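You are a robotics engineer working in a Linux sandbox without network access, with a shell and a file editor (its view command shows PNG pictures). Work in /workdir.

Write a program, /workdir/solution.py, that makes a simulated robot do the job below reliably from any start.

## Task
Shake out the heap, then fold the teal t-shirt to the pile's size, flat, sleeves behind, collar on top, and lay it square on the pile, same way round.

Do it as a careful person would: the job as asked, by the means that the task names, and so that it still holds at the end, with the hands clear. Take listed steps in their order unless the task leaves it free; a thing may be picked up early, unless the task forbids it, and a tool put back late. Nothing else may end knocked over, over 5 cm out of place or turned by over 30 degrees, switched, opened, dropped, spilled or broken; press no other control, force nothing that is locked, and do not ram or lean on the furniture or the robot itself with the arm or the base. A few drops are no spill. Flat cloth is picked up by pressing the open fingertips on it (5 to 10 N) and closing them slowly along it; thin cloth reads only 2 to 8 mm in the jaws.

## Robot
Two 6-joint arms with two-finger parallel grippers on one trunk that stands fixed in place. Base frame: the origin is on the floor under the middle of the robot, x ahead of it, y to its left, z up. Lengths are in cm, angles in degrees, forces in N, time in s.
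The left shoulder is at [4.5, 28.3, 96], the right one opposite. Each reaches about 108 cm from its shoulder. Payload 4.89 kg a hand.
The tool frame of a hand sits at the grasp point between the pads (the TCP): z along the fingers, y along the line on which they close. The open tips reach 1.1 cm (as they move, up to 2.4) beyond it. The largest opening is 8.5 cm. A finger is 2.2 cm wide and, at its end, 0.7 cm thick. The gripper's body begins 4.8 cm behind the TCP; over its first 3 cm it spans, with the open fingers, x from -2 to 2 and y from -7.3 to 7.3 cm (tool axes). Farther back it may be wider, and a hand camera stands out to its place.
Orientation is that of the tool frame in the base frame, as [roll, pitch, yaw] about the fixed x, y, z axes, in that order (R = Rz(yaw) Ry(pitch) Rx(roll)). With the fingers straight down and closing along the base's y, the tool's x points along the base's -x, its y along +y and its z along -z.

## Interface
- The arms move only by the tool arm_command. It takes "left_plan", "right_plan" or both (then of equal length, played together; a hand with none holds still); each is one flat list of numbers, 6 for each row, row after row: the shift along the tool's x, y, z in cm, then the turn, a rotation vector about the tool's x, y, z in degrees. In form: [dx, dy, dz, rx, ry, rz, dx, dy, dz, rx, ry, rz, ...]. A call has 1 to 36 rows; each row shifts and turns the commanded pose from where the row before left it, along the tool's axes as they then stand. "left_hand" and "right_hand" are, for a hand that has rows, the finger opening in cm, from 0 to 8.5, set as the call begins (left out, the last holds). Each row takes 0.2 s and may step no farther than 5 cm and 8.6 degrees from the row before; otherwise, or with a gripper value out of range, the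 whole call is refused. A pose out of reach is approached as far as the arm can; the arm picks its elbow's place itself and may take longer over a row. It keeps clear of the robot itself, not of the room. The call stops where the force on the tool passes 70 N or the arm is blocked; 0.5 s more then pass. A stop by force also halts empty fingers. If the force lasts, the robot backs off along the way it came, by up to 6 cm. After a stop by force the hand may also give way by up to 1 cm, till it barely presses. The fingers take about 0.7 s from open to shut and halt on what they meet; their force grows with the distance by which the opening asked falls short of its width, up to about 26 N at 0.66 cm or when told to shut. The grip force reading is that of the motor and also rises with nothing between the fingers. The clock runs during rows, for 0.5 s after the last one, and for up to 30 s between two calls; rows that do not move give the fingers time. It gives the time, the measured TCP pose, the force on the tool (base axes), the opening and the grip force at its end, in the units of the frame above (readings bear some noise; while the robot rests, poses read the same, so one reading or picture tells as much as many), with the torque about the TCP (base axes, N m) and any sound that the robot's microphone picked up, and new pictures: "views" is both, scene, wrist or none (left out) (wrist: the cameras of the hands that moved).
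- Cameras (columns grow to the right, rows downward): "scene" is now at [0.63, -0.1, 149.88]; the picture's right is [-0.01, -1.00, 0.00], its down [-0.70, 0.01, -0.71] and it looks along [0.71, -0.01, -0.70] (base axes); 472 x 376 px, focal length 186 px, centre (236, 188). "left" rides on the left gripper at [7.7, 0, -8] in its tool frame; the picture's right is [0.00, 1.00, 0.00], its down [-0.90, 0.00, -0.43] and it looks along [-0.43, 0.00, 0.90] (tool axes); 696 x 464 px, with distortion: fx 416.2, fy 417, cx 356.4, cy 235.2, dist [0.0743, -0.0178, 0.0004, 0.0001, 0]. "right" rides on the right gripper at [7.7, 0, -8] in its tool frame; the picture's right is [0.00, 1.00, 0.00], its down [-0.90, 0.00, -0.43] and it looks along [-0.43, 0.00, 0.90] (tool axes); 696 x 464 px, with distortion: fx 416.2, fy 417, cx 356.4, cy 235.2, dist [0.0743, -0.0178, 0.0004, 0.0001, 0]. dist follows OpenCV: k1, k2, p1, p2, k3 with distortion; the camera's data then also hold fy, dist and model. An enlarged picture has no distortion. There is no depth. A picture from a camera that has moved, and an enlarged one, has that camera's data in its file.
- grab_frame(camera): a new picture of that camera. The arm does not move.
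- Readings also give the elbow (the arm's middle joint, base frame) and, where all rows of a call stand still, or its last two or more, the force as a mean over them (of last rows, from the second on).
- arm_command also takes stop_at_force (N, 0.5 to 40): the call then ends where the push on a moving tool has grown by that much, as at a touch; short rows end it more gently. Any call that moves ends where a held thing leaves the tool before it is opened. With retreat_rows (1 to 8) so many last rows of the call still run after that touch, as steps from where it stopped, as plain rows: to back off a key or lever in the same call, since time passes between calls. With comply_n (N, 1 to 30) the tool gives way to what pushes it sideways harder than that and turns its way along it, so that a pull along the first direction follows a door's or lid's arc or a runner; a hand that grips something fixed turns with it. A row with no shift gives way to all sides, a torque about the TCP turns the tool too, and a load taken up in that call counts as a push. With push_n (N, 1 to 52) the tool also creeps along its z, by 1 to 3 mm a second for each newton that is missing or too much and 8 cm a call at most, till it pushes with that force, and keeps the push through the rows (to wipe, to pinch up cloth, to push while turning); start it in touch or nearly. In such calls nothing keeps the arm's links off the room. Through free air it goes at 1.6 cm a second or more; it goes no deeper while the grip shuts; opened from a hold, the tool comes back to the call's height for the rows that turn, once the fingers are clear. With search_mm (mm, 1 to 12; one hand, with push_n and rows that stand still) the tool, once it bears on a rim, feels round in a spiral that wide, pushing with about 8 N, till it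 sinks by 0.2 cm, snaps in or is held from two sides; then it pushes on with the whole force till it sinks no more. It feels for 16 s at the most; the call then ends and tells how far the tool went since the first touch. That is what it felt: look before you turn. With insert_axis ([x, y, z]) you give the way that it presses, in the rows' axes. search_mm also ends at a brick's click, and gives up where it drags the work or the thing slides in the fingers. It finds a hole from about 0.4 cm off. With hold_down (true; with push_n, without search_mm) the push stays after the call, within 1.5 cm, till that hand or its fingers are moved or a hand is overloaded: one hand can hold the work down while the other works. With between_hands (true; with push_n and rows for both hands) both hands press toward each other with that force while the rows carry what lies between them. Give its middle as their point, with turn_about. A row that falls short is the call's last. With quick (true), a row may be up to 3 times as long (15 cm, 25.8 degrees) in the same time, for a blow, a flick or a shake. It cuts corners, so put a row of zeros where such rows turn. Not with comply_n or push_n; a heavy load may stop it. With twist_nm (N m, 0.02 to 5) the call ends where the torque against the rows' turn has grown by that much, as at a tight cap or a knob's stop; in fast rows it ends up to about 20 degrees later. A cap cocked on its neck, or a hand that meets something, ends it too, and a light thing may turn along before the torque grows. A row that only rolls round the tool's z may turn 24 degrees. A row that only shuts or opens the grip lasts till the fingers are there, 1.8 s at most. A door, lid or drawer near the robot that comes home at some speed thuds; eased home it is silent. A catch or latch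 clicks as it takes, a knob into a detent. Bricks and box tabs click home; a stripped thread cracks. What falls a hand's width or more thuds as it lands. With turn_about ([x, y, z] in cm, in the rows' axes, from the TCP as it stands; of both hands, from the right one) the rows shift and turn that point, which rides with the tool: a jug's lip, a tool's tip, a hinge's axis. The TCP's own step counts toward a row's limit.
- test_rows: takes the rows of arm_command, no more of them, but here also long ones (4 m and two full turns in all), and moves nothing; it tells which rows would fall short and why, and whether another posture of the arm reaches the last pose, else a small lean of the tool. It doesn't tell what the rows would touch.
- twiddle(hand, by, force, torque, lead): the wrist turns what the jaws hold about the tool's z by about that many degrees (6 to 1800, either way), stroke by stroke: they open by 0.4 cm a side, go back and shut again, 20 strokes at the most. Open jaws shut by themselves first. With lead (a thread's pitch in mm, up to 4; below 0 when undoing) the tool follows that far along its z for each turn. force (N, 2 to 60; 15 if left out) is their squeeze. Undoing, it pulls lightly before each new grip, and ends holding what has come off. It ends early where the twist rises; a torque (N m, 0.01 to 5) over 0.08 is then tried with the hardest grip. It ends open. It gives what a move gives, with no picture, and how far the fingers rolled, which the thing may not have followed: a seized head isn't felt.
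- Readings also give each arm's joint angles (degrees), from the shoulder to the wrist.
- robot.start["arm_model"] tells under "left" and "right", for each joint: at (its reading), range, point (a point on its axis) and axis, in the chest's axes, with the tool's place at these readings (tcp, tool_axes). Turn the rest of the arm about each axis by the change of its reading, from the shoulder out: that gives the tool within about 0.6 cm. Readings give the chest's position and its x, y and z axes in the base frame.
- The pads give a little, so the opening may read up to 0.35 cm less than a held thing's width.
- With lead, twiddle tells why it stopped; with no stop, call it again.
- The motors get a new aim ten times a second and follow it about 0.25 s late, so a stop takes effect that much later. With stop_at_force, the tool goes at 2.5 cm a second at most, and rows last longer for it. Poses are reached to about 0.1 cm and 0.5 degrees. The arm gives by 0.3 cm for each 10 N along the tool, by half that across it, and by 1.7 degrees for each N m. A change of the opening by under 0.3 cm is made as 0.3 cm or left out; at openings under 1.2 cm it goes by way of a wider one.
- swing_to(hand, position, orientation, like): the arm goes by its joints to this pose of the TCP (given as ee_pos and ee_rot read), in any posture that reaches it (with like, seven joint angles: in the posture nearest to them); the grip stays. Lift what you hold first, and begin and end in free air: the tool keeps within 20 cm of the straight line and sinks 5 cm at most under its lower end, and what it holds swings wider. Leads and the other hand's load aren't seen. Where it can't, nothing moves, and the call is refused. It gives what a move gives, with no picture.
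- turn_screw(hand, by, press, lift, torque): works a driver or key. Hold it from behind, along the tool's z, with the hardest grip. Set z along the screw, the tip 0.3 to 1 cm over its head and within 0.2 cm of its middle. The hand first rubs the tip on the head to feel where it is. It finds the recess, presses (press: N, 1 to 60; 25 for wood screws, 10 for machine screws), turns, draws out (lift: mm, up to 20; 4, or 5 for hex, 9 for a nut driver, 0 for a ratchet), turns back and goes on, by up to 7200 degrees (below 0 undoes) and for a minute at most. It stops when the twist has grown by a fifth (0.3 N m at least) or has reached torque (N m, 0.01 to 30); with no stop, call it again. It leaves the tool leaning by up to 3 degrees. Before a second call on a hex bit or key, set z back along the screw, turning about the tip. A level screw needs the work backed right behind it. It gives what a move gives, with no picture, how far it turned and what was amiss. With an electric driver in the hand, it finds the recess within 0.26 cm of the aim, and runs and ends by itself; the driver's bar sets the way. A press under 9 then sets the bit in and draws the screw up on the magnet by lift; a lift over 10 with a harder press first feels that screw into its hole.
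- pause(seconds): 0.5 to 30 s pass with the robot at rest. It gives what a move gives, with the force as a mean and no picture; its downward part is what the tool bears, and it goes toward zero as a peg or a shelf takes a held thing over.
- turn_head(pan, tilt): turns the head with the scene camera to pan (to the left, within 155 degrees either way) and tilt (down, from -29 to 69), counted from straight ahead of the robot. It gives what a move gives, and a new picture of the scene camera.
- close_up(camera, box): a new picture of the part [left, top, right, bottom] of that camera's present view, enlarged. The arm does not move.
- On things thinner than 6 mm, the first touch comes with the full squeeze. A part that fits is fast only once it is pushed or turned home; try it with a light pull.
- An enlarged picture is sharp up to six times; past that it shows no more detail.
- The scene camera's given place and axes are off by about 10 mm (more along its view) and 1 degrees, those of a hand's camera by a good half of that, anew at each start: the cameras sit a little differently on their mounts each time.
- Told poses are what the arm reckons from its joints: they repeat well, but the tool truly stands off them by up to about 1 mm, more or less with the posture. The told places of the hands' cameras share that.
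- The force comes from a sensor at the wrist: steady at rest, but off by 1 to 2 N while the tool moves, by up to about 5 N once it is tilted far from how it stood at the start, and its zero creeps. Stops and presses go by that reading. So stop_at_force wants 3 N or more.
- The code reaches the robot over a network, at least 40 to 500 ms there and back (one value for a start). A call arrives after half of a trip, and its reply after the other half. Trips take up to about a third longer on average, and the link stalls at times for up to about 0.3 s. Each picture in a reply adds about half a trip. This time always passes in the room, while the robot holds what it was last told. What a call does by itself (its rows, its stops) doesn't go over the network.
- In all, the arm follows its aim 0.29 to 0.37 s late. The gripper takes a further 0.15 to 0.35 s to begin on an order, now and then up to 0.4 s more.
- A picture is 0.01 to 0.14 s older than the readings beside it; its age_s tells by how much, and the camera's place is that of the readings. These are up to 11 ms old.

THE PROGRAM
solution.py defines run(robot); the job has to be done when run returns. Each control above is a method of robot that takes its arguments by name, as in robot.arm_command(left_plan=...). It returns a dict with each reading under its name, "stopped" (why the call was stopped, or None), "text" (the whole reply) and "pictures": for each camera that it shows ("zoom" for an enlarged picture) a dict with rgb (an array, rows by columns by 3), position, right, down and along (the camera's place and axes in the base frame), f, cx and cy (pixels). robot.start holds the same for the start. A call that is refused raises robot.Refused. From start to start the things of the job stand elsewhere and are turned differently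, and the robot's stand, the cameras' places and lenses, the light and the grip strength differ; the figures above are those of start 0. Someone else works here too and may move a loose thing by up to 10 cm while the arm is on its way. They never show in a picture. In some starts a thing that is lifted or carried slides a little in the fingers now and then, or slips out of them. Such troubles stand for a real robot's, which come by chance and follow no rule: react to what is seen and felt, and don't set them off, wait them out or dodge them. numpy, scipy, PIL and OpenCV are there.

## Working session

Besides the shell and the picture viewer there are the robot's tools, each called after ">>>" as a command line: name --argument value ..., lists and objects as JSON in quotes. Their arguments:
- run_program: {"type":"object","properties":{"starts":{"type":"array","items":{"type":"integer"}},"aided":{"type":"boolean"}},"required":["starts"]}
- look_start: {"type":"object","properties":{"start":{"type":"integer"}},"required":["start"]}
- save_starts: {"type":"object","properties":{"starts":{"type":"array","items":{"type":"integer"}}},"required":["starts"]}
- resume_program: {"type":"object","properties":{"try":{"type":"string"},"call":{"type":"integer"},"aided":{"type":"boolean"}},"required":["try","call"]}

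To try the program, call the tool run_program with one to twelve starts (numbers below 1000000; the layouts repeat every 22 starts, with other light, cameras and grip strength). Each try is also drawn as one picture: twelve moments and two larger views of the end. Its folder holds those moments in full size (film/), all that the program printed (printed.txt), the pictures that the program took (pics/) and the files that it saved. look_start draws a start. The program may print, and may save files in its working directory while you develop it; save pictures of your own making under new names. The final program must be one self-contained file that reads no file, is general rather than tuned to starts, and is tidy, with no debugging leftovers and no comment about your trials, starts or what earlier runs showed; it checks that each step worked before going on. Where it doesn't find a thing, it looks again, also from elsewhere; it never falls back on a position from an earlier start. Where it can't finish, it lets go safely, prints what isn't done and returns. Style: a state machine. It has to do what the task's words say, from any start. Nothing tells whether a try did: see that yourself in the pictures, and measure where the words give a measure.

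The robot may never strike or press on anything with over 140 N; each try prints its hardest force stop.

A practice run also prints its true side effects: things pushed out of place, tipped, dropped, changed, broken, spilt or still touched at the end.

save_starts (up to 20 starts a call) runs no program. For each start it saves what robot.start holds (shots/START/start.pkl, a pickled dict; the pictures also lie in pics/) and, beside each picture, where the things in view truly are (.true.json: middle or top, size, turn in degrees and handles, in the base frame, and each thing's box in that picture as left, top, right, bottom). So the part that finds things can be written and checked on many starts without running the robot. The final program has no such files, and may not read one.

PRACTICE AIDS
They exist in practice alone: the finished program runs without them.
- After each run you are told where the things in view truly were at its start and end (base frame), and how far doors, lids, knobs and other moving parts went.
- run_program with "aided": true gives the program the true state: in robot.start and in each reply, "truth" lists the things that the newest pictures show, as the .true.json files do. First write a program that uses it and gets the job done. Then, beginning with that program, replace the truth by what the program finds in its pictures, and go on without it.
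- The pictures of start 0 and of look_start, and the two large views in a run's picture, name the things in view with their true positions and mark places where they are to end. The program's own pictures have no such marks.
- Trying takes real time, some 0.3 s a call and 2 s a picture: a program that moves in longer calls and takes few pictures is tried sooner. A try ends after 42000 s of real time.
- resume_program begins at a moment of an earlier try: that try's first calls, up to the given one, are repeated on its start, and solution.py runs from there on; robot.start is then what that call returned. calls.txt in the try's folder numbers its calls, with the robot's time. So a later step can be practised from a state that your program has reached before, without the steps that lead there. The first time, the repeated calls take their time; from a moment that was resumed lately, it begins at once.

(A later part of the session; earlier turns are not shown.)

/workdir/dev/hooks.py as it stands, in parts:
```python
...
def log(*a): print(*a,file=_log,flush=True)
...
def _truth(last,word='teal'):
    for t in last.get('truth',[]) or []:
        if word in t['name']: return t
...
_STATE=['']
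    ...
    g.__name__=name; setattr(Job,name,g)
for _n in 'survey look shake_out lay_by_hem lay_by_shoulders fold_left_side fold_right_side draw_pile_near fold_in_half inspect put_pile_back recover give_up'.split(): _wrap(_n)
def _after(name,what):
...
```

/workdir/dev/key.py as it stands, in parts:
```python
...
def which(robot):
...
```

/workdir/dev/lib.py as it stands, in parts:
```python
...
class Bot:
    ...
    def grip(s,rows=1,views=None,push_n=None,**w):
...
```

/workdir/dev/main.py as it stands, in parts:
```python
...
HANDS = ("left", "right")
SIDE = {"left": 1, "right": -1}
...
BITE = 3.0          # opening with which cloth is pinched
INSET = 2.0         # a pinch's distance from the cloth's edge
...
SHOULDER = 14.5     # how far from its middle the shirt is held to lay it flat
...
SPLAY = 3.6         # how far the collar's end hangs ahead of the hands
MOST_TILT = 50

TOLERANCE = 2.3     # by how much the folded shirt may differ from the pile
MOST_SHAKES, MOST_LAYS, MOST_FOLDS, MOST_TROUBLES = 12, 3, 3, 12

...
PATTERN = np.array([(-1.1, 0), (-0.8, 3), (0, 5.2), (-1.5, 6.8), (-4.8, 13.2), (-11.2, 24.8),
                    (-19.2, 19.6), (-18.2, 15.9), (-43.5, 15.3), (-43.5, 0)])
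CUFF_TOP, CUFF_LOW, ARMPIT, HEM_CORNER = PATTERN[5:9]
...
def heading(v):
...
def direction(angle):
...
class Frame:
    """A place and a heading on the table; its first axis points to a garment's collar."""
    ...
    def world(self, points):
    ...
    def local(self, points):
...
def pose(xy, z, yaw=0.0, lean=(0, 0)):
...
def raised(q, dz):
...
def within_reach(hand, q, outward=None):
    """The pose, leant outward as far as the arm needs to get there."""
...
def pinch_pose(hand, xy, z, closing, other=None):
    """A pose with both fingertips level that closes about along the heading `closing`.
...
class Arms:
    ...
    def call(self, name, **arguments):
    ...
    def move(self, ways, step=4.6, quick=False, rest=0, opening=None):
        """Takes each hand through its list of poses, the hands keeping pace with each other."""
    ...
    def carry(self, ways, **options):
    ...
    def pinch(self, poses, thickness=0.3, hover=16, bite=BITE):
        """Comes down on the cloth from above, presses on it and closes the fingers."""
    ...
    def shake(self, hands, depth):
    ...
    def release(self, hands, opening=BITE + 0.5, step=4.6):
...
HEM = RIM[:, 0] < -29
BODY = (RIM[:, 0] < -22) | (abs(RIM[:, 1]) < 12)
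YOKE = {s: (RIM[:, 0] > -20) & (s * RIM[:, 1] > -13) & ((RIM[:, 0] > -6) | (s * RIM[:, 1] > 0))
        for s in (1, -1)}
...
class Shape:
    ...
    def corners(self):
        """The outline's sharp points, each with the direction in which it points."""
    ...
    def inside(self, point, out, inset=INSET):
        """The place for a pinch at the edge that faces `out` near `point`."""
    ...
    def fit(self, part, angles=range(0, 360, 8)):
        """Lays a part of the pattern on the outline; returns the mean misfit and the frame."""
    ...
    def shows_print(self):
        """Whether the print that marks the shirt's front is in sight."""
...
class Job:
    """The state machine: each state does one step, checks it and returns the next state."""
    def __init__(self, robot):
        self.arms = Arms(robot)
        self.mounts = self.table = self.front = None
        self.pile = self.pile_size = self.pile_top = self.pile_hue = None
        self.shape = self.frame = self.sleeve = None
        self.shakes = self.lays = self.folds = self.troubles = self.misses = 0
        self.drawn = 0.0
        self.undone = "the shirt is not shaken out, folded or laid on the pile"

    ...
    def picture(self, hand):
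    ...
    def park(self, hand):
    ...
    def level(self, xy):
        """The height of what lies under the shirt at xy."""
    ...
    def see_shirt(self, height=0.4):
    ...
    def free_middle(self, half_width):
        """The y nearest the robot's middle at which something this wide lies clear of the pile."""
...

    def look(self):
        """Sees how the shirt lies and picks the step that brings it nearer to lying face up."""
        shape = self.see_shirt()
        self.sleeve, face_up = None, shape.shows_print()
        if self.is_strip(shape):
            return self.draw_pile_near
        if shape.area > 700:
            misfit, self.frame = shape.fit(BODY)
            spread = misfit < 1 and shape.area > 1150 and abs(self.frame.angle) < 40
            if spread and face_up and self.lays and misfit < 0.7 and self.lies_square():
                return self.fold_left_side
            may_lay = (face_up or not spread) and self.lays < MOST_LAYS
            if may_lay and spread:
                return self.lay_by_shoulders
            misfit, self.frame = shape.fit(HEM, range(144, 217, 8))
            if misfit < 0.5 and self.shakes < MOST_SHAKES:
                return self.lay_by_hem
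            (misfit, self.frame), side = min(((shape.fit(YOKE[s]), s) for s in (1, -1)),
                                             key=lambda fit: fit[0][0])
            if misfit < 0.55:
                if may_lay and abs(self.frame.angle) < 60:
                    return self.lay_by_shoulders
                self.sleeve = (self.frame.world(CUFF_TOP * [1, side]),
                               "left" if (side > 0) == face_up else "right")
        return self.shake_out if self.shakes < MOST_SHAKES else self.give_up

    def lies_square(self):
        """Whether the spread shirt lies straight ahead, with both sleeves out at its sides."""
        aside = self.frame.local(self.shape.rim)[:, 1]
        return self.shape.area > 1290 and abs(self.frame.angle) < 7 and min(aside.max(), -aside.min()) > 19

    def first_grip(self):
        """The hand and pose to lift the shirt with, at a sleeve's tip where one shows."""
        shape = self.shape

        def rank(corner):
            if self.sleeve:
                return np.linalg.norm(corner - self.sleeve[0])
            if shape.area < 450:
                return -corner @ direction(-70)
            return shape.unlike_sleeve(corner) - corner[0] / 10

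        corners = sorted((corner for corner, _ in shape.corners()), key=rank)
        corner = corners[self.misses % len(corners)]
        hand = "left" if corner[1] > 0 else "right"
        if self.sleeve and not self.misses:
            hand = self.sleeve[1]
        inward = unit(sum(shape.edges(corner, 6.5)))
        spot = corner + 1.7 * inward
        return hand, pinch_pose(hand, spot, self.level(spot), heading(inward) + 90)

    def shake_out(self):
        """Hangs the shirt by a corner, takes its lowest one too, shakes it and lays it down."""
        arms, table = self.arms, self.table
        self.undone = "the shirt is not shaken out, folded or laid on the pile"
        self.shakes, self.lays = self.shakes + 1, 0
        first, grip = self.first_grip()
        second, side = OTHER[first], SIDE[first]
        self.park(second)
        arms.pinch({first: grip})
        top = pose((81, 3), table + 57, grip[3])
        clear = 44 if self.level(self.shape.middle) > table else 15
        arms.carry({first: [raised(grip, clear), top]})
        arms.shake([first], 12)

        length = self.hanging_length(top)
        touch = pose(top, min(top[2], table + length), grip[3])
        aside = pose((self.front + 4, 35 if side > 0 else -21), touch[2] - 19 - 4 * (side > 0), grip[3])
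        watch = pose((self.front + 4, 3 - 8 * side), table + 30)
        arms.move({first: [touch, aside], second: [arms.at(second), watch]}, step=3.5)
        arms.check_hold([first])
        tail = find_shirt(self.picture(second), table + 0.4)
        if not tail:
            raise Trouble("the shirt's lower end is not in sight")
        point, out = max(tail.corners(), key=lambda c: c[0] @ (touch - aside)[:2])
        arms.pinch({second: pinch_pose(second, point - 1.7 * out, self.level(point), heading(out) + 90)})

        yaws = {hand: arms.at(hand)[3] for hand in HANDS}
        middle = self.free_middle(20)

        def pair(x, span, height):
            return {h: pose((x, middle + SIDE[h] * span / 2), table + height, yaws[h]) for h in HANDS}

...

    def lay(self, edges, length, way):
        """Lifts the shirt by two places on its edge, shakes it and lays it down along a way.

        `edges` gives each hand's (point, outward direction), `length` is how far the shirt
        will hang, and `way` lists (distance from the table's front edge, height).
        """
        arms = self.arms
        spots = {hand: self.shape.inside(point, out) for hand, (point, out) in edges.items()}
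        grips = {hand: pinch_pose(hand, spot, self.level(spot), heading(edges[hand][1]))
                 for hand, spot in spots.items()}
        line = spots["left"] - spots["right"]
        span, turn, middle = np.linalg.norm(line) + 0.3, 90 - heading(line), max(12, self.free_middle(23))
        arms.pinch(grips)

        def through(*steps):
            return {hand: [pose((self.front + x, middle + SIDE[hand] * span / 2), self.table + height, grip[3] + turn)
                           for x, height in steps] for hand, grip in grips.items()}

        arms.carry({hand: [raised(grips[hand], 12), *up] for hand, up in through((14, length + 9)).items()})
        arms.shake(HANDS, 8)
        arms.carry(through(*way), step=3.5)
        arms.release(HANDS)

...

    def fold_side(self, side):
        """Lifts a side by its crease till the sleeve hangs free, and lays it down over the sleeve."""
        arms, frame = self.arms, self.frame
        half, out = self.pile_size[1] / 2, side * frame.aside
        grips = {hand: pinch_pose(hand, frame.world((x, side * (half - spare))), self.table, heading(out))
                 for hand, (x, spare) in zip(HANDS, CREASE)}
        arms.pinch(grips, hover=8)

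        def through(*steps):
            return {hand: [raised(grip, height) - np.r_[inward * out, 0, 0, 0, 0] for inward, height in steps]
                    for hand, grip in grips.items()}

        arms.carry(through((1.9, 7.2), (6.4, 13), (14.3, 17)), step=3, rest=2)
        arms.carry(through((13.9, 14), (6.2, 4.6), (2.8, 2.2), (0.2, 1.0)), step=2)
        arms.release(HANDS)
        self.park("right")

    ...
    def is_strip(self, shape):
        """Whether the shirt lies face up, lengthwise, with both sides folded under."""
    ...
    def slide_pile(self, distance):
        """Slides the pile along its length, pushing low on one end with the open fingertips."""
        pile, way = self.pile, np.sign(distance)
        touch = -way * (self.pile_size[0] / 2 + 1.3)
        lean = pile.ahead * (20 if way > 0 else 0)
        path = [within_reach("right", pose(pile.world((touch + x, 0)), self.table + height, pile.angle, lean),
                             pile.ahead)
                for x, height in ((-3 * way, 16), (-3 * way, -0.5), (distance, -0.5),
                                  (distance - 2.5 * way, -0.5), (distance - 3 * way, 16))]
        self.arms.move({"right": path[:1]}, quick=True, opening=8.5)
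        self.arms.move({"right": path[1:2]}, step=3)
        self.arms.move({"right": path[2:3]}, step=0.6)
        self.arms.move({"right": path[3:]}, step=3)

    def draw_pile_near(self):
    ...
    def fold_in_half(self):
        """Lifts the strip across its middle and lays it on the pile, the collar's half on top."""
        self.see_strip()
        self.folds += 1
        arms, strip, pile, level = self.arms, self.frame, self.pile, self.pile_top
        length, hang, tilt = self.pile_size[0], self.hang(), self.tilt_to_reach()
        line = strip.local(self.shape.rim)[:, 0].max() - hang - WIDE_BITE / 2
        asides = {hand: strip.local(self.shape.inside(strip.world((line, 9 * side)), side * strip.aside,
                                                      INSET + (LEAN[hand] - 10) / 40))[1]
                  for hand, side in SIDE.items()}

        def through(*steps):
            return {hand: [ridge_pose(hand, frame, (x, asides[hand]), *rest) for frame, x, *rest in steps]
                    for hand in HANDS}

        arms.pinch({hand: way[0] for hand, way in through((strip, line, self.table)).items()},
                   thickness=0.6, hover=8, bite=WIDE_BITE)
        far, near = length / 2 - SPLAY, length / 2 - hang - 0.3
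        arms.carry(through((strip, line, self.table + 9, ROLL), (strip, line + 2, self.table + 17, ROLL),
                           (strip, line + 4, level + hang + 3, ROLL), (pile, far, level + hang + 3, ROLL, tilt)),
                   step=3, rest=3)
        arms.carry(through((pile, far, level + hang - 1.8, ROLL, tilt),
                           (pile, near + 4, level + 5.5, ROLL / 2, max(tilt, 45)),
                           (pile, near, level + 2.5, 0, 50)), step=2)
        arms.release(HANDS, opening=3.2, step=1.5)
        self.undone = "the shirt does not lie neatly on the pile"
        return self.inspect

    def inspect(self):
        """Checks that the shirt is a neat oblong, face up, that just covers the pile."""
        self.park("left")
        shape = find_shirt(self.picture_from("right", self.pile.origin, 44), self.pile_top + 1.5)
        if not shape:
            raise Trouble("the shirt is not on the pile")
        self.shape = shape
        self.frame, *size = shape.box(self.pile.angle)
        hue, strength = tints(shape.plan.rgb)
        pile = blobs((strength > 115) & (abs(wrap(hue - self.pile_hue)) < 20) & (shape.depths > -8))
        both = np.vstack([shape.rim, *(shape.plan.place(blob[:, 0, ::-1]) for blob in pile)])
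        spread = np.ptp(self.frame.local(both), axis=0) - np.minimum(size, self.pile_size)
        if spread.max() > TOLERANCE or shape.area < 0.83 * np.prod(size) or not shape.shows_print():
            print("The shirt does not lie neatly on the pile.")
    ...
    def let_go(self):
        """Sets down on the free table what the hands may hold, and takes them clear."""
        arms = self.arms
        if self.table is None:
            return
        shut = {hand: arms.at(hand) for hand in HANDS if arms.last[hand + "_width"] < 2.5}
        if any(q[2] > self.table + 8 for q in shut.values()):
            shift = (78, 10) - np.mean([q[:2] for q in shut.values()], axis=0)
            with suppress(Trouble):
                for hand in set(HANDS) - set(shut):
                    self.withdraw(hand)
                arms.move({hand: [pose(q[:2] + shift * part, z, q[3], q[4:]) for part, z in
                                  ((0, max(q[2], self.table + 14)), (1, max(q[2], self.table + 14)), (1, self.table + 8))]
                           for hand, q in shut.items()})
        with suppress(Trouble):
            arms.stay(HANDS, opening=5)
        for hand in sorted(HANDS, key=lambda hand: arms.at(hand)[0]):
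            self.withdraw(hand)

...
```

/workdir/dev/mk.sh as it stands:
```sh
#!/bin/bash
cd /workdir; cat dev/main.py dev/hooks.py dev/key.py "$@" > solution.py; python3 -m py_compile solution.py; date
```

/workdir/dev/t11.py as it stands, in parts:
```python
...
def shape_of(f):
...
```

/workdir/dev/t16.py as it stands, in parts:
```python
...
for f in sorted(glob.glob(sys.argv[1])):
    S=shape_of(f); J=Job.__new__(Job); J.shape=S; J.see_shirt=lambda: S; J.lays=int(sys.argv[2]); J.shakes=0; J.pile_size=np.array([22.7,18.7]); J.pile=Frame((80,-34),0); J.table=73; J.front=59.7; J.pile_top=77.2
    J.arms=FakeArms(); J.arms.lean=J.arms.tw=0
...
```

View /workdir/pics/m.png

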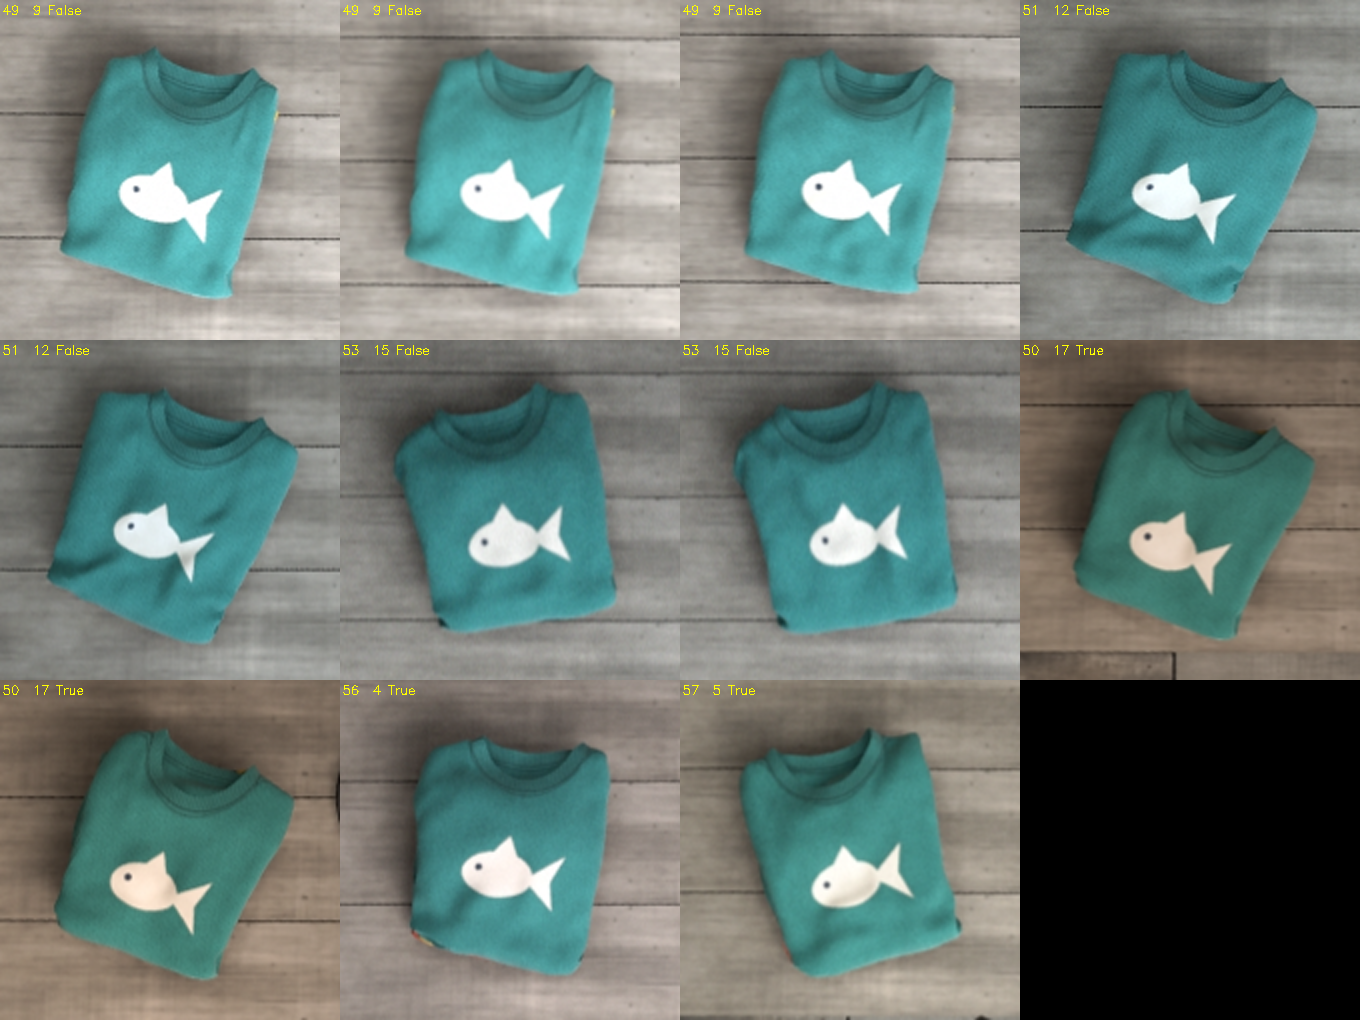

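```bash
cd /workdir; cp dev/main.py dev/main_022.py; python3 - <<'EOF'
s=open('dev/main.py').read()
def rep(a,b):
    global s
    assert s.count(a)==1,(s.count(a),a)
    s=s.replace(a,b)
a=s.index("    def look(self):"); b=s.index("    def first_grip(self):")
s=s[:a]+'''    def look(self):
        """Sees how the shirt lies and picks the step that brings it nearer to lying face up.

        Laying it by an end that lies near turns it over, so it comes right from face up with
        the collar far or from face down with the collar near. Else the hands must swap sides.
        """
        shape = self.see_shirt()
        self.sleeve, face_up, may_lay = None, shape.shows_print(), self.lays < MOST_LAYS
        if self.is_strip(shape):
            return self.draw_pile_near
        if shape.area > 700:
            misfit, self.frame = shape.fit(BODY)
            turn = abs(self.frame.angle)
            spread = misfit < 1 and shape.area > 1150 and np.ptp(shape.rim @ self.frame.ahead) > 40
            if spread and face_up and misfit < 0.7 and self.laid_by == "shoulders" and self.lies_square():
                return self.fold_left_side
            if spread and may_lay and (turn < 40 if face_up else turn > 140):
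                return self.lay_by_shoulders
            may_lay = may_lay and not spread
            misfit, self.frame = shape.fit(HEM, np.r_[-36:37:8, 144:217:8])
            if misfit < 0.5 and may_lay and self.laid_by != "hem":
                return self.lay_by_hem
            (misfit, self.frame), side = min(((shape.fit(YOKE[s]), s) for s in (1, -1)),
                                             key=lambda fit: fit[0][0])
            if misfit < 0.55 and may_lay and abs(self.frame.angle) < 60:
                return self.lay_by_shoulders
            if misfit < 0.55 or spread:
                self.frame = shape.fit(BODY)[1] if spread else self.frame
                self.sleeve = (self.frame.world(CUFF_TOP * [1, side]),
                               "left" if (side > 0) == face_up else "right")
        return self.shake_out if self.shakes < MOST_SHAKES else self.give_up

    def lies_square(self):
        """Whether the shirt lies straight ahead at its full length, both sleeves out at its sides."""
        rim = self.frame.local(self.shape.rim)
        return (self.shape.area > 1270 and abs(self.frame.angle) < 7 and np.ptp(rim[:, 0]) > 42.3
                and min(rim[:, 1].max(), -rim[:, 1].min()) > 19)

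'''+s[b:]
a=s.index("    def lay(self, edges, length, way):"); b=s.index("    def fold_side(self, side):")
s=s[:a]+'''    def lay(self, place, outward, length):
        """Lifts the shirt by two like places on its edge, shakes it and draws it out flat.

        `place` and the `outward` heading there are in the pattern's axes; the shirt hangs
        by `length` below them.
        """
        arms, frame = self.arms, self.frame
        self.lays += 1
        grips = {}
        for hand in HANDS:
            side = SIDE[hand] * np.sign(frame.ahead[0])
            out = frame.angle + side * outward
            spot = self.shape.inside(frame.world(np.multiply(place, (1, side))), direction(out))
            grips[hand] = pinch_pose(hand, spot, self.level(spot), out)
        line = (grips["left"] - grips["right"])[:2]
        span, turn, middle = np.linalg.norm(line) + 0.3, 90 - heading(line), max(12, self.free_middle(23))
        arms.pinch(grips)

        def through(*steps):
            return {hand: [pose((self.front + x, middle + SIDE[hand] * span / 2), self.table + height, grip[3] + turn)
                           for x, height in steps] for hand, grip in grips.items()}

        arms.carry({hand: [raised(grips[hand], 12), *way] for hand, way in through((14, length + 9)).items()})
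        arms.shake(HANDS, 8)
        arms.carry(through((-4, length + 2), (3, length - 2), (length - 2.2, 11),
                           (length - 5.5, 1.5), (length + 2.5, 1.3)), step=3.5)
        arms.release(HANDS)
        return self.look

    def lay_by_hem(self):
        self.laid_by = "hem"
        return self.lay(HEM_CORNER - (0, INSET), 180, -HEM_CORNER[0] - INSET - BITE / 2)

    def lay_by_shoulders(self):
        self.laid_by = "shoulders"
        drop = np.interp(SHOULDER, PATTERN[:6, 1], PATTERN[:6, 0])
        return self.lay((drop, SHOULDER), 25, drop - HEM_CORNER[0] - INSET - BITE / 2)

'''+s[b:]
rep("self.shape = self.frame = self.sleeve = None","self.shape = self.frame = self.sleeve = self.laid_by = None")
rep("self.shakes, self.lays = self.shakes + 1, 0\n","self.shakes, self.lays, self.laid_by = self.shakes + 1, 0, None\n")
rep("MOST_SHAKES, MOST_LAYS, MOST_FOLDS, MOST_TROUBLES = 12, 3, 3, 12","MOST_SHAKES, MOST_LAYS, MOST_FOLDS, MOST_TROUBLES = 10, 4, 3, 12")
rep('''        touch = pose(top, min(top[2], table + length), grip[3])
        aside = pose((self.front + 4, 35 if side > 0 else -21), touch[2] - 19 - 4 * (side > 0), grip[3])
''','''        aside = pose((self.front + 4, 7 + 28 * side), table + length - 21 - 2 * side, grip[3])
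        touch = pose((top[0] - 2, aside[1] - 37 * side), table + length, grip[3])
''')
rep("key=lambda c: c[0] @ (touch - aside)[:2])","key=lambda corner: corner[0] @ (0.15, -side))")
rep('''        self.arms.move({"right": path[3:]}, step=3)
''','''        with suppress(Trouble):
            self.arms.move({"right": path[3:4]}, step=3)
        self.arms.move({"right": path[3:]}, step=3)
''')
rep('''        self.undone = "the shirt does not lie neatly on the pile"
        return self.inspect
''','''        self.undone = "the shirt does not lie neatly on the pile"
        return self.pat_flat

    def pat_flat(self):
        """Pats the air out of the folded shirt with the open fingertips, row by row."""
        length, width = self.pile_size
        self.park("left")
        way = []
        for x, y in itertools.product(np.linspace(length / 2 - 4, 2.5 - length / 2, 5), (width / 8, -width / 8)):
            spot = self.pile.world((x, y))
            down = within_reach("right", pose(spot, self.pile_top + PAT, self.pile.angle), self.pile.ahead)
            way += [raised(down, 4.5), down, down, raised(down, 4.5)]
        self.arms.move({"right": [raised(way[0], 4)]}, opening=8.5)
        self.arms.move({"right": way})
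        return self.inspect
''')
rep("MOST_TILT = 50\n","MOST_TILT = 50\nPAT = 0.0           # how far above the pile the shut fingertips would be in a pat\n")
open('dev/main.py','w').write(s)
s=open('dev/hooks.py').read()
s=s.replace("fold_in_half inspect put","fold_in_half pat_flat inspect put")
open('dev/hooks.py','w').write(s)
s=open('dev/t16.py').read()
s=s.replace("J.shakes=0;","J.shakes=0; J.laid_by=sys.argv[3];")
open('dev/t16.py','w').write(s)
EOF
python3 dev/t16.py 'runs/022*/plan_0[2-5]_look.png' 1 shoulders | sed 's/array//g; s/  */ /g'
```

```text
022_start46/plan_02_look.png 1016 False lay_by_hem None (([ 86., 19., 73., -87., 0., -0.]), ([87., -8., 73., 93., -0., 0.]), 33, 88)
022_start46/plan_03_look.png 1205 True lay_by_hem None (([ 65., 25., 73., -91., -0., -0.]), ([64., -1., 73., 89., 0., 0.]), 33, 88)
022_start46/plan_04_look.png 1108 False lay_by_hem None (([ 89., 17., 73., -90., 0., -0.]), ([89., -9., 73., 90., -0., 0.]), 33, 88)
022_start46/plan_05_look.png 1157 True lay_by_hem None (([ 65., 24., 73., -90., -0., -0.]), ([65., -2., 73., 90., 0., 0.]), 33, 88)
022_start47/plan_02_look.png 1017 False lay_by_hem None (([ 87., 18., 73., -90., 0., -0.]), ([87., -8., 73., 90., -0., 0.]), 33, 88)
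022_start47/plan_03_look.png 1178 True lay_by_hem None (([ 64., 25., 73., -88., 0., -0.]), ([65., -2., 73., 92., -0., 0.]), 33, 88)
022_start47/plan_04_look.png 1088 False lay_by_hem None (([ 89., 17., 73., -90., 0., -0.]), ([ 89., -10., 73., 90., -0., 0.]), 33, 87)
022_start47/plan_05_look.png 1177 True lay_by_hem None (([ 65., 25., 73., -92., -0., -0.]), ([64., -1., 73., 88., 0., 0.]), 33, 89)
022_start48/plan_02_look.png 1029 False lay_by_hem None (([ 85., 23., 73., -86., 0., -0.]), ([87., -3., 73., 94., -0., 0.]), 33, 88)
022_start48/plan_03_look.png 1127 True lay_by_hem None (([ 64., 25., 73., -90., 0., -0.]), ([65., -2., 73., 90., -0., 0.]), 33, 88)
022_start48/plan_04_look.png 1098 False lay_by_hem None (([ 88., 23., 73., -89., 0., -0.]), ([88., -4., 73., 91., -0., 0.]), 33, 87)
022_start48/plan_05_look.png 1142 True lay_by_hem None (([ 65., 25., 73., -91., -0., -0.]), ([65., -1., 73., 89., 0., 0.]), 33, 89)
022_start49/plan_02_look.png 871 True lay_by_shoulders None (([ 81., 13., 73., -90., 0., -0.]), ([ 70., -13., 73., 40., 0., 0.]), 17, 78)
022_start49/plan_03_look.png 1406 True fold_left_side None 
022_start50/plan_02_look.png 1038 False lay_by_hem None (([ 86., 19., 73., -86., 0., -0.]), ([88., -8., 73., 94., -0., 0.]), 33, 88)
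022_start50/plan_03_look.png 1096 True lay_by_hem None (([ 65., 25., 73., -90., -0., -0.]), ([66., -2., 73., 90., 0., 0.]), 33, 89)
022_start50/plan_04_look.png 1096 True lay_by_hem None (([ 65., 25., 73., -90., 0., -0.]), ([66., -2., 73., 90., -0., 0.]), 33, 88)
022_start50/plan_05_look.png 1096 True lay_by_hem None (([ 65., 25., 73., -90., 0., -0.]), ([66., -2., 73., 90., -0., 0.]), 33, 89)
022_start51/plan_02_look.png 938 True lay_by_shoulders None (([ 85., 13., 73., -100., -0., -0.]), ([ 70., -11., 73., 30., 0., 0.]), 17, 89)
022_start51/plan_03_look.png 1313 True lay_by_shoulders None (([ 97., 25., 73., -67., 1., -2.]), ([97., -2., 73., 63., 11., 21.]), 25, 65)
022_start52/plan_02_look.png 1030 False lay_by_hem None (([ 86., 20., 73., -86., 0., -0.]), ([88., -6., 73., 94., -0., 0.]), 33, 88)
022_start52/plan_03_look.png 1201 True lay_by_hem None (([ 65., 25., 73., -90., 0., -0.]), ([65., -2., 73., 90., -0., 0.]), 33, 88)
022_start52/plan_04_look.png 1080 False lay_by_hem None (([ 89., 15., 73., -92., -0., -0.]), ([ 88., -12., 73., 88., 0., 0.]), 33, 88)
022_start52/plan_05_look.png 1112 True lay_by_hem None (([ 65., 25., 73., -90., 0., -0.]), ([65., -2., 73., 90., -0., 0.]), 33, 88)
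022_start53/plan_02_look.png 1046 True lay_by_shoulders None (([ 88., 5., 73., -104., -0., -0.]), ([ 71., -18., 73., 26., 0., 0.]), 17, 88)
022_start53/plan_03_look.png 1403 True fold_left_side None 
022_start54/plan_02_look.png 978 False lay_by_hem None (([ 84., 19., 73., -84., 0., -0.]), ([87., -7., 73., 96., -0., 0.]), 33, 88)
022_start54/plan_03_look.png 1118 True lay_by_hem None (([ 65., 26., 73., -90., -0., -0.]), ([64., -1., 73., 90., 0., 0.]), 33, 88)
022_start54/plan_04_look.png 1045 False lay_by_hem None (([ 87., 14., 73., -93., -0., -0.]), ([ 85., -12., 73., 87., 0., 0.]), 33, 88)
022_start54/plan_05_look.png 1164 True lay_by_hem None (([ 64., 26., 73., -91., -0., -0.]), ([64., -1., 73., 89., 0., 0.]), 33, 89)
022_start55/plan_02_look.png 990 False lay_by_hem None (([ 86., 19., 73., -87., 0., -0.]), ([87., -8., 73., 93., -0., 0.]), 33, 88)
022_start55/plan_03_look.png 1156 True lay_by_hem None (([ 65., 25., 73., -89., 0., -0.]), ([65., -2., 73., 91., -0., 0.]), 33, 89)
022_start55/plan_04_look.png 1280 True lay_by_hem None (([65., 29., 73., 85., 0., 0.]), ([62., 3., 73., 85., 0., 0.]), 33, 94)
022_start55/plan_05_look.png 1245 True lay_by_hem None (([68., 30., 73., 82., 0., 0.]), ([64., 4., 73., 82., 0., 0.]), 33, 94)
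022_start56/plan_02_look.png 986 True lay_by_shoulders None (([ 86., 7., 73., -104., -0., -0.]), ([ 70., -16., 73., 26., 0., 0.]), 17, 89)
022_start56/plan_03_look.png 1315 True lay_by_shoulders None (([ 95., 26., 73., -66., 0., -0.]), ([97., -1., 73., 64., 10., 22.]), 25, 67)
022_start57/plan_02_look.png 973 False lay_by_hem None (([ 85., 21., 73., -92., -0., -0.]), ([84., -6., 73., 88., 0., 0.]), 33, 88)
022_start57/plan_03_look.png 1117 True lay_by_hem None (([ 65., 25., 73., -89., 0., -0.]), ([65., -1., 73., 91., -0., 0.]), 33, 88)
022_start57/plan_04_look.png 1007 False lay_by_hem None (([ 86., 12., 73., -94., -0., -0.]), ([ 84., -14., 73., 86., 0., 0.]), 33, 88)
022_start57/plan_05_look.png 1159 True lay_by_hem None (([ 64., 25., 73., -89., 0., -0.]), ([65., -2., 73., 91., -0., 0.]), 33, 88)
```

```bash
cd /workdir; cat > dev/t17.py <<'EOF'
import sys; sys.path.insert(0,'dev')
from t11 import *
for f in sorted(glob.glob('runs/0[12][0-9]*/plan_*look*.png')):
    try: S=shape_of(f)
    except Exception: continue
    if S.area<1200: continue
    m,fr=S.fit(BODY); r=fr.local(S.rim)
    print(f[5:],round(S.area),S.shows_print(),'%.2f %.1f len %.1f'%(m,fr.angle,np.ptp(r[:,0])),r[:,1].min().round(1),r[:,1].max().round(1))
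EOF
python3 dev/t17.py; python3 dev/plans.py 4 1.05 03_look runs/022_start51 runs/022_start56 runs/022_start49 runs/022_start53
```

```text
013_start1/plan_03_look.png 1237 False 0.98 0.1 len 38.7 -22.0 20.3
013_start10/plan_06_look.png 1375 True 0.20 0.5 len 43.1 -21.9 21.3
013_start11/plan_03_look.png 1398 False 0.75 0.7 len 41.9 -24.3 24.8
013_start11/plan_04_look.png 1273 False 0.88 -1.2 len 39.5 -18.2 18.3
013_start3/plan_04_look.png 1311 False 0.27 -0.9 len 43.4 -18.5 17.7
013_start3/plan_05_look.png 1257 False 1.06 0.7 len 38.3 -20.6 19.4
013_start4/plan_04_look.png 1415 False 0.33 0.8 len 44.0 -20.8 21.9
013_start4/plan_05_look.png 1327 False 0.97 3.1 len 41.2 -19.8 20.8
013_start5/plan_03_look.png 1430 False 0.42 1.0 len 43.2 -24.6 24.9
013_start5/plan_04_look.png 1250 False 0.93 2.1 len 39.0 -19.0 20.0
013_start6/plan_04_look.png 1202 False 0.94 -0.0 len 42.1 -17.8 16.8
013_start6/plan_05_look.png 1230 False 1.03 -0.9 len 40.0 -20.1 19.0
013_start7/plan_03_look.png 1413 False 0.27 1.5 len 44.1 -20.2 22.2
013_start7/plan_04_look.png 1304 False 0.94 3.2 len 40.0 -18.9 20.2
013_start8/plan_04_look.png 1403 False 0.70 -0.0 len 41.9 -25.6 24.3
013_start8/plan_05_look.png 1254 False 1.06 0.4 len 39.8 -19.5 17.2
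013_start9/plan_03_look.png 1354 False 0.42 2.2 len 43.1 -20.7 23.1
013_start9/plan_04_look.png 1275 False 0.96 3.5 len 40.6 -20.4 18.9
014_start10/plan_04_look.png 1369 False 0.45 -0.3 len 43.0 -24.1 21.7
014_start11/plan_03_look.png 1463 False 0.37 -1.7 len 43.9 -22.7 25.2
014_start12/plan_04_look.png 1356 False 0.74 -4.6 len 41.4 -23.1 24.3
014_start13/plan_04_look.png 1401 False 0.23 1.2 len 43.8 -20.9 22.6
014_start15/plan_04_look.png 1352 False 0.53 -1.3 len 42.0 -23.7 23.6
014_start16/plan_04_look.png 1367 False 0.39 1.0 len 43.1 -22.5 20.6
014_start18/plan_03_look.png 1419 False 0.62 -0.5 len 43.5 -23.6 24.9
014_start19/plan_04_look.png 1402 False 0.29 1.2 len 43.5 -21.6 24.2
014_start20/plan_04_look.png 1387 False 0.36 0.7 len 43.0 -22.5 22.8
014_start21/plan_03_look.png 1421 False 0.27 1.0 len 43.5 -24.2 24.6
017_start0/plan_03_look.png 1396 True 0.24 -0.9 len 44.0 -23.7 21.8
017_start1/plan_03_look.png 1372 True 0.25 -3.0 len 43.8 -22.2 19.8
017_start10/plan_03_look.png 1274 True 0.75 9.6 len 41.3 -20.8 18.6
017_start11/plan_04_look.png 1366 True 0.21 -0.2 len 43.0 -19.8 22.9
017_start3/plan_03_look.png 1405 True 0.24 -2.0 len 44.0 -21.3 22.6
017_start4/plan_03_look.png 1350 True 0.36 -0.7 len 42.5 -21.0 21.9
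017_start5/plan_03_look.png 1312 True 0.65 1.7 len 41.7 -20.6 22.6
017_start5/plan_04_look.png 1313 True 0.65 1.7 len 41.6 -20.5 22.5
017_start5/plan_05_look.png 1312 True 0.65 1.9 len 41.4 -20.6 22.4
017_start6/plan_03_look.png 1410 True 0.35 -1.3 len 43.9 -20.9 20.4
017_start7/plan_03_look.png 1399 True 0.24 -5.1 len 43.5 -20.7 23.4
017_start8/plan_03_look.png 1309 True 0.33 2.2 len 42.4 -19.0 19.7
017_start9/plan_03_look.png 1350 True 0.54 -1.0 len 42.4 -21.7 22.5
019_start23/plan_03_look.png 1350 True 0.28 -2.4 len 43.5 -21.3 20.2
019_start24/plan_03_look.png 1323 True 0.55 4.9 len 42.3 -20.1 20.8
019_start25/plan_03_look.png 1340 True 0.33 -3.3 len 43.5 -20.9 21.2
019_start26/plan_03_look.png 1378 True 0.26 -1.2 len 43.8 -21.6 20.7
019_start27/plan_03_look.png 1355 True 0.38 -0.2 len 43.2 -22.1 20.6
019_start28/plan_03_look.png 1352 True 0.33 -3.6 len 43.7 -20.5 20.4
019_start30/plan_03_look.png 1364 True 0.25 -1.3 len 43.8 -20.1 19.6
019_start32/plan_03_look.png 1373 True 0.25 -1.1 len 43.8 -22.3 20.2
019_start33/plan_03_look.png 1416 True 0.29 0.8 len 43.5 -23.9 21.8
021_start34/plan_03_look.png 1361 True 0.32 -2.4 len 43.0 -21.2 21.4
021_start36/plan_03_look.png 1410 True 0.28 -1.2 len 43.7 -21.9 21.5
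021_start37/plan_03_look.png 1368 True 0.22 -4.0 len 43.7 -21.4 20.7
021_start38/plan_03_look.png 1411 True 0.30 -1.4 len 44.0 -22.0 21.5
021_start39/plan_03_look.png 1391 True 0.25 -1.5 len 44.1 -22.5 21.8
021_start43/plan_03_look.png 1358 True 0.29 -1.2 len 43.0 -20.9 22.6
021_start44/plan_03_look.png 1408 True 0.23 -0.9 len 43.8 -22.4 21.7
021_start45/plan_03_look.png 1363 True 0.37 -2.3 len 43.1 -20.9 22.0
022_start46/plan_03_look.png 1205 True 1.02 -1.5 len 37.1 -20.2 22.0
022_start46/plan_08_look.png 1252 True 0.95 -2.8 len 39.7 -22.0 20.2
022_start46/plan_09_look.png 1238 True 1.04 -7.4 len 38.4 -23.3 21.1
022_start48/plan_08_look.png 1225 True 1.07 -14.3 len 38.6 -18.9 20.5
022_start49/plan_03_look.png 1406 True 0.29 -2.1 len 43.8 -22.6 23.7
022_start50/plan_08_look.png 1347 True 0.17 -1.1 len 43.3 -19.6 20.8
022_start51/plan_03_look.png 1313 True 0.61 -1.6 len 42.0 -21.6 21.4
022_start52/plan_03_look.png 1201 True 1.05 0.1 len 36.6 -22.7 21.1
022_start52/plan_10_look.png 1213 True 0.94 3.3 len 38.1 -20.9 19.0
022_start52/plan_11_look.png 1223 True 0.98 0.6 len 36.9 -21.1 22.9
022_start52/plan_12_look.png 1208 True 1.01 0.8 len 36.8 -21.0 22.9
022_start53/plan_03_look.png 1403 True 0.28 -1.2 len 43.7 -22.6 20.9
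022_start54/plan_06_look.png 1247 True 0.92 1.4 len 38.9 -21.0 20.2
022_start54/plan_07_look.png 1216 True 0.99 2.8 len 37.5 -19.8 21.9
022_start54/plan_08_look.png 1217 True 0.98 4.2 len 37.8 -17.7 22.8
022_start55/plan_04_look.png 1280 True 0.91 -6.2 len 39.7 -22.7 22.2
022_start55/plan_05_look.png 1245 True 1.01 -8.3 len 38.2 -23.4 21.9
022_start55/plan_08_look.png 1254 True 0.95 -2.2 len 38.5 -21.6 20.7
022_start55/plan_09_look.png 1243 True 0.92 -2.5 len 37.8 -22.7 21.6
022_start55/plan_10_look.png 1219 True 0.99 -3.6 len 37.1 -20.0 21.5
022_start56/plan_03_look.png 1315 True 0.57 -0.8 len 42.1 -20.9 21.1
022_start57/plan_06_look.png 1281 True 0.83 -11.8 len 41.7 -17.1 23.2
022_start57/plan_07_look.png 1244 True 1.05 -2.3 len 38.7 -19.1 22.2
022_start57/plan_09_look.png 1408 True 0.36 -0.4 len 44.0 -21.7 22.1
```

View /workdir/pics/m.png

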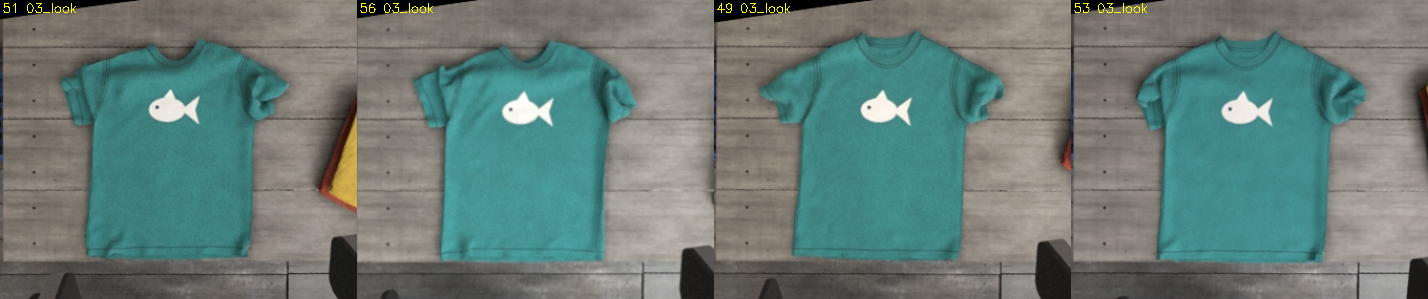

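```bash
cd /workdir; sed -i 's/np.ptp(rim\[:, 0\]) > 42.3/np.ptp(rim[:, 0]) > 41.3/' dev/main.py; cat > dev/x23.py <<'EOF'

PICS=False
_JOB=[None]; _V={}
_find=find_shirt
def find_shirt(view,z):
    S=_find(view,z); J=_JOB[0]
    if S and _V['force'] and _STATE[0]=='shake_out' and J.shakes==1:
        D=np.array(_truth(J.arms.last)['own_corners'][3][:2]); C=[c for c in S.corners() if np.linalg.norm(c[0]-D)<4]
        log('FORCE',len(C))
        if C: S.corners=lambda: C
    return S
def _side(J,tag):
    a=J.arms; J.park('right'); p=J.pile
    a.move({'left':[pose(p.world((0,27)),95,p.angle-90,-30*p.aside),pose(p.world((0,24)),84,p.angle-90,-50*p.aside)]},rest=1,opening=8.5)
    v=J.picture('left'); cv2.imwrite(f'side_{tag}.jpg',v['rgb'][::-1,::-1,::-1]); log('SIDE',tag,_truth(a.last))
    a.move({'left':[pose(p.world((0,27)),98,p.angle-90,-30*p.aside)]}); J.park('left')
_pf=Job.pat_flat
def pat_flat(self):
    self.arms.call('grab_frame',camera='scene'); log('SIDE before',_truth(self.arms.last))
    return _pf(self)
Job.pat_flat=pat_flat
_frs=Job.fold_right_side
def fold_right_side(self):
    n=_frs(self)
    if _V['crease']:
        self.park('right'); way=[]
        for x,y in itertools.product(np.arange(17.5,-3,-4),(3.2,-3.2)):
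            down=within_reach('left',pose(self.frame.world((x,y)),self.table-0.6,self.frame.angle),self.frame.ahead)
            way+=[raised(down,4.5),down,down,raised(down,4.5)]
        self.arms.move({'left':[raised(way[0],8)]},quick=True,opening=8.5); self.arms.move({'left':way+[raised(way[-1],8)]})
    return n
Job.fold_right_side=fold_right_side
def run(robot):
    global PAT
    job=Job(robot); _JOB[0]=job; state=job.survey
    k=int(round(sum(robot.start['left_ee_pos'])*100+sum(robot.start['right_ee_pos'])*700))
    _V.update(force=k%5<2,crease=(k//5)%2,pat=(-0.3,0.5)[(k//10)%2]); PAT=_V['pat']; log('VARIANT',_V)
    import os; log('CWD',os.getcwd())
    while state:
        if job.arms.last['t']>250 and state.__name__ in('shake_out','lay_by_hem'): log('CUT'); return
        try: state=state()
        except Trouble as trouble: print(f"{state.__name__}: {trouble}"); state=job.recover
    if job.undone is None:
        try: _side(job,'after')
        except Trouble as e: log('SIDE TROUBLE',e)
EOF
dev/mk.sh dev/x23.py; python3 - <<'EOF'
import sys; sys.path.insert(0,'/workdir/dev'); from main import *
for L in (40,46,50,54):
    for h,side in SIDE.items():
        for yaw in (-100,0,75,100):
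            q=pose((79,7+28*side-37*side),73+L,yaw)
            try: r=within_reach(h,q); print(L,h,yaw,r.round(),end=' | ')
            except Trouble as e: print(L,h,e,end=' | ')
            break
        print()
for P in ((91,-25,-12),(88,-33,25),(91,-42,13)):
    p=Frame(P[:2],P[2]); print(within_reach('right',pose(p.world((7.3,2.3)),77.2,p.angle),p.ahead).round())
print(within_reach('left',pose((100,9),72.4,0),np.array([1,0])))
EOF
```

```text
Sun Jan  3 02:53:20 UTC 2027
40 left -100 [  79.   -2.  113. -100.   10.   -4.] | 
40 right -100 [  79.   16.  113. -100.   22.   13.] | 
46 left -100 [  79.   -2.  119. -100.   16.   -6.] | 
46 right -100 [  79.   16.  119. -100.   27.   16.] | 
50 left -100 [  79.   -2.  123. -100.   20.   -8.] | 
50 right -100 [  79.   16.  123. -100.   31.   18.] | 
54 left -100 [  79.   -2.  127. -100.   25.  -10.] | 
54 right -100 [  79.   16.  127. -100.   35.   21.] | 
[ 99. -24.  77. -12.   7.  -1.]
[ 94. -28.  77.  25.   0.   0.]
[ 98. -38.  77.  13.   1.   0.]
[100.    9.   72.4   0.   20.    0. ]
```

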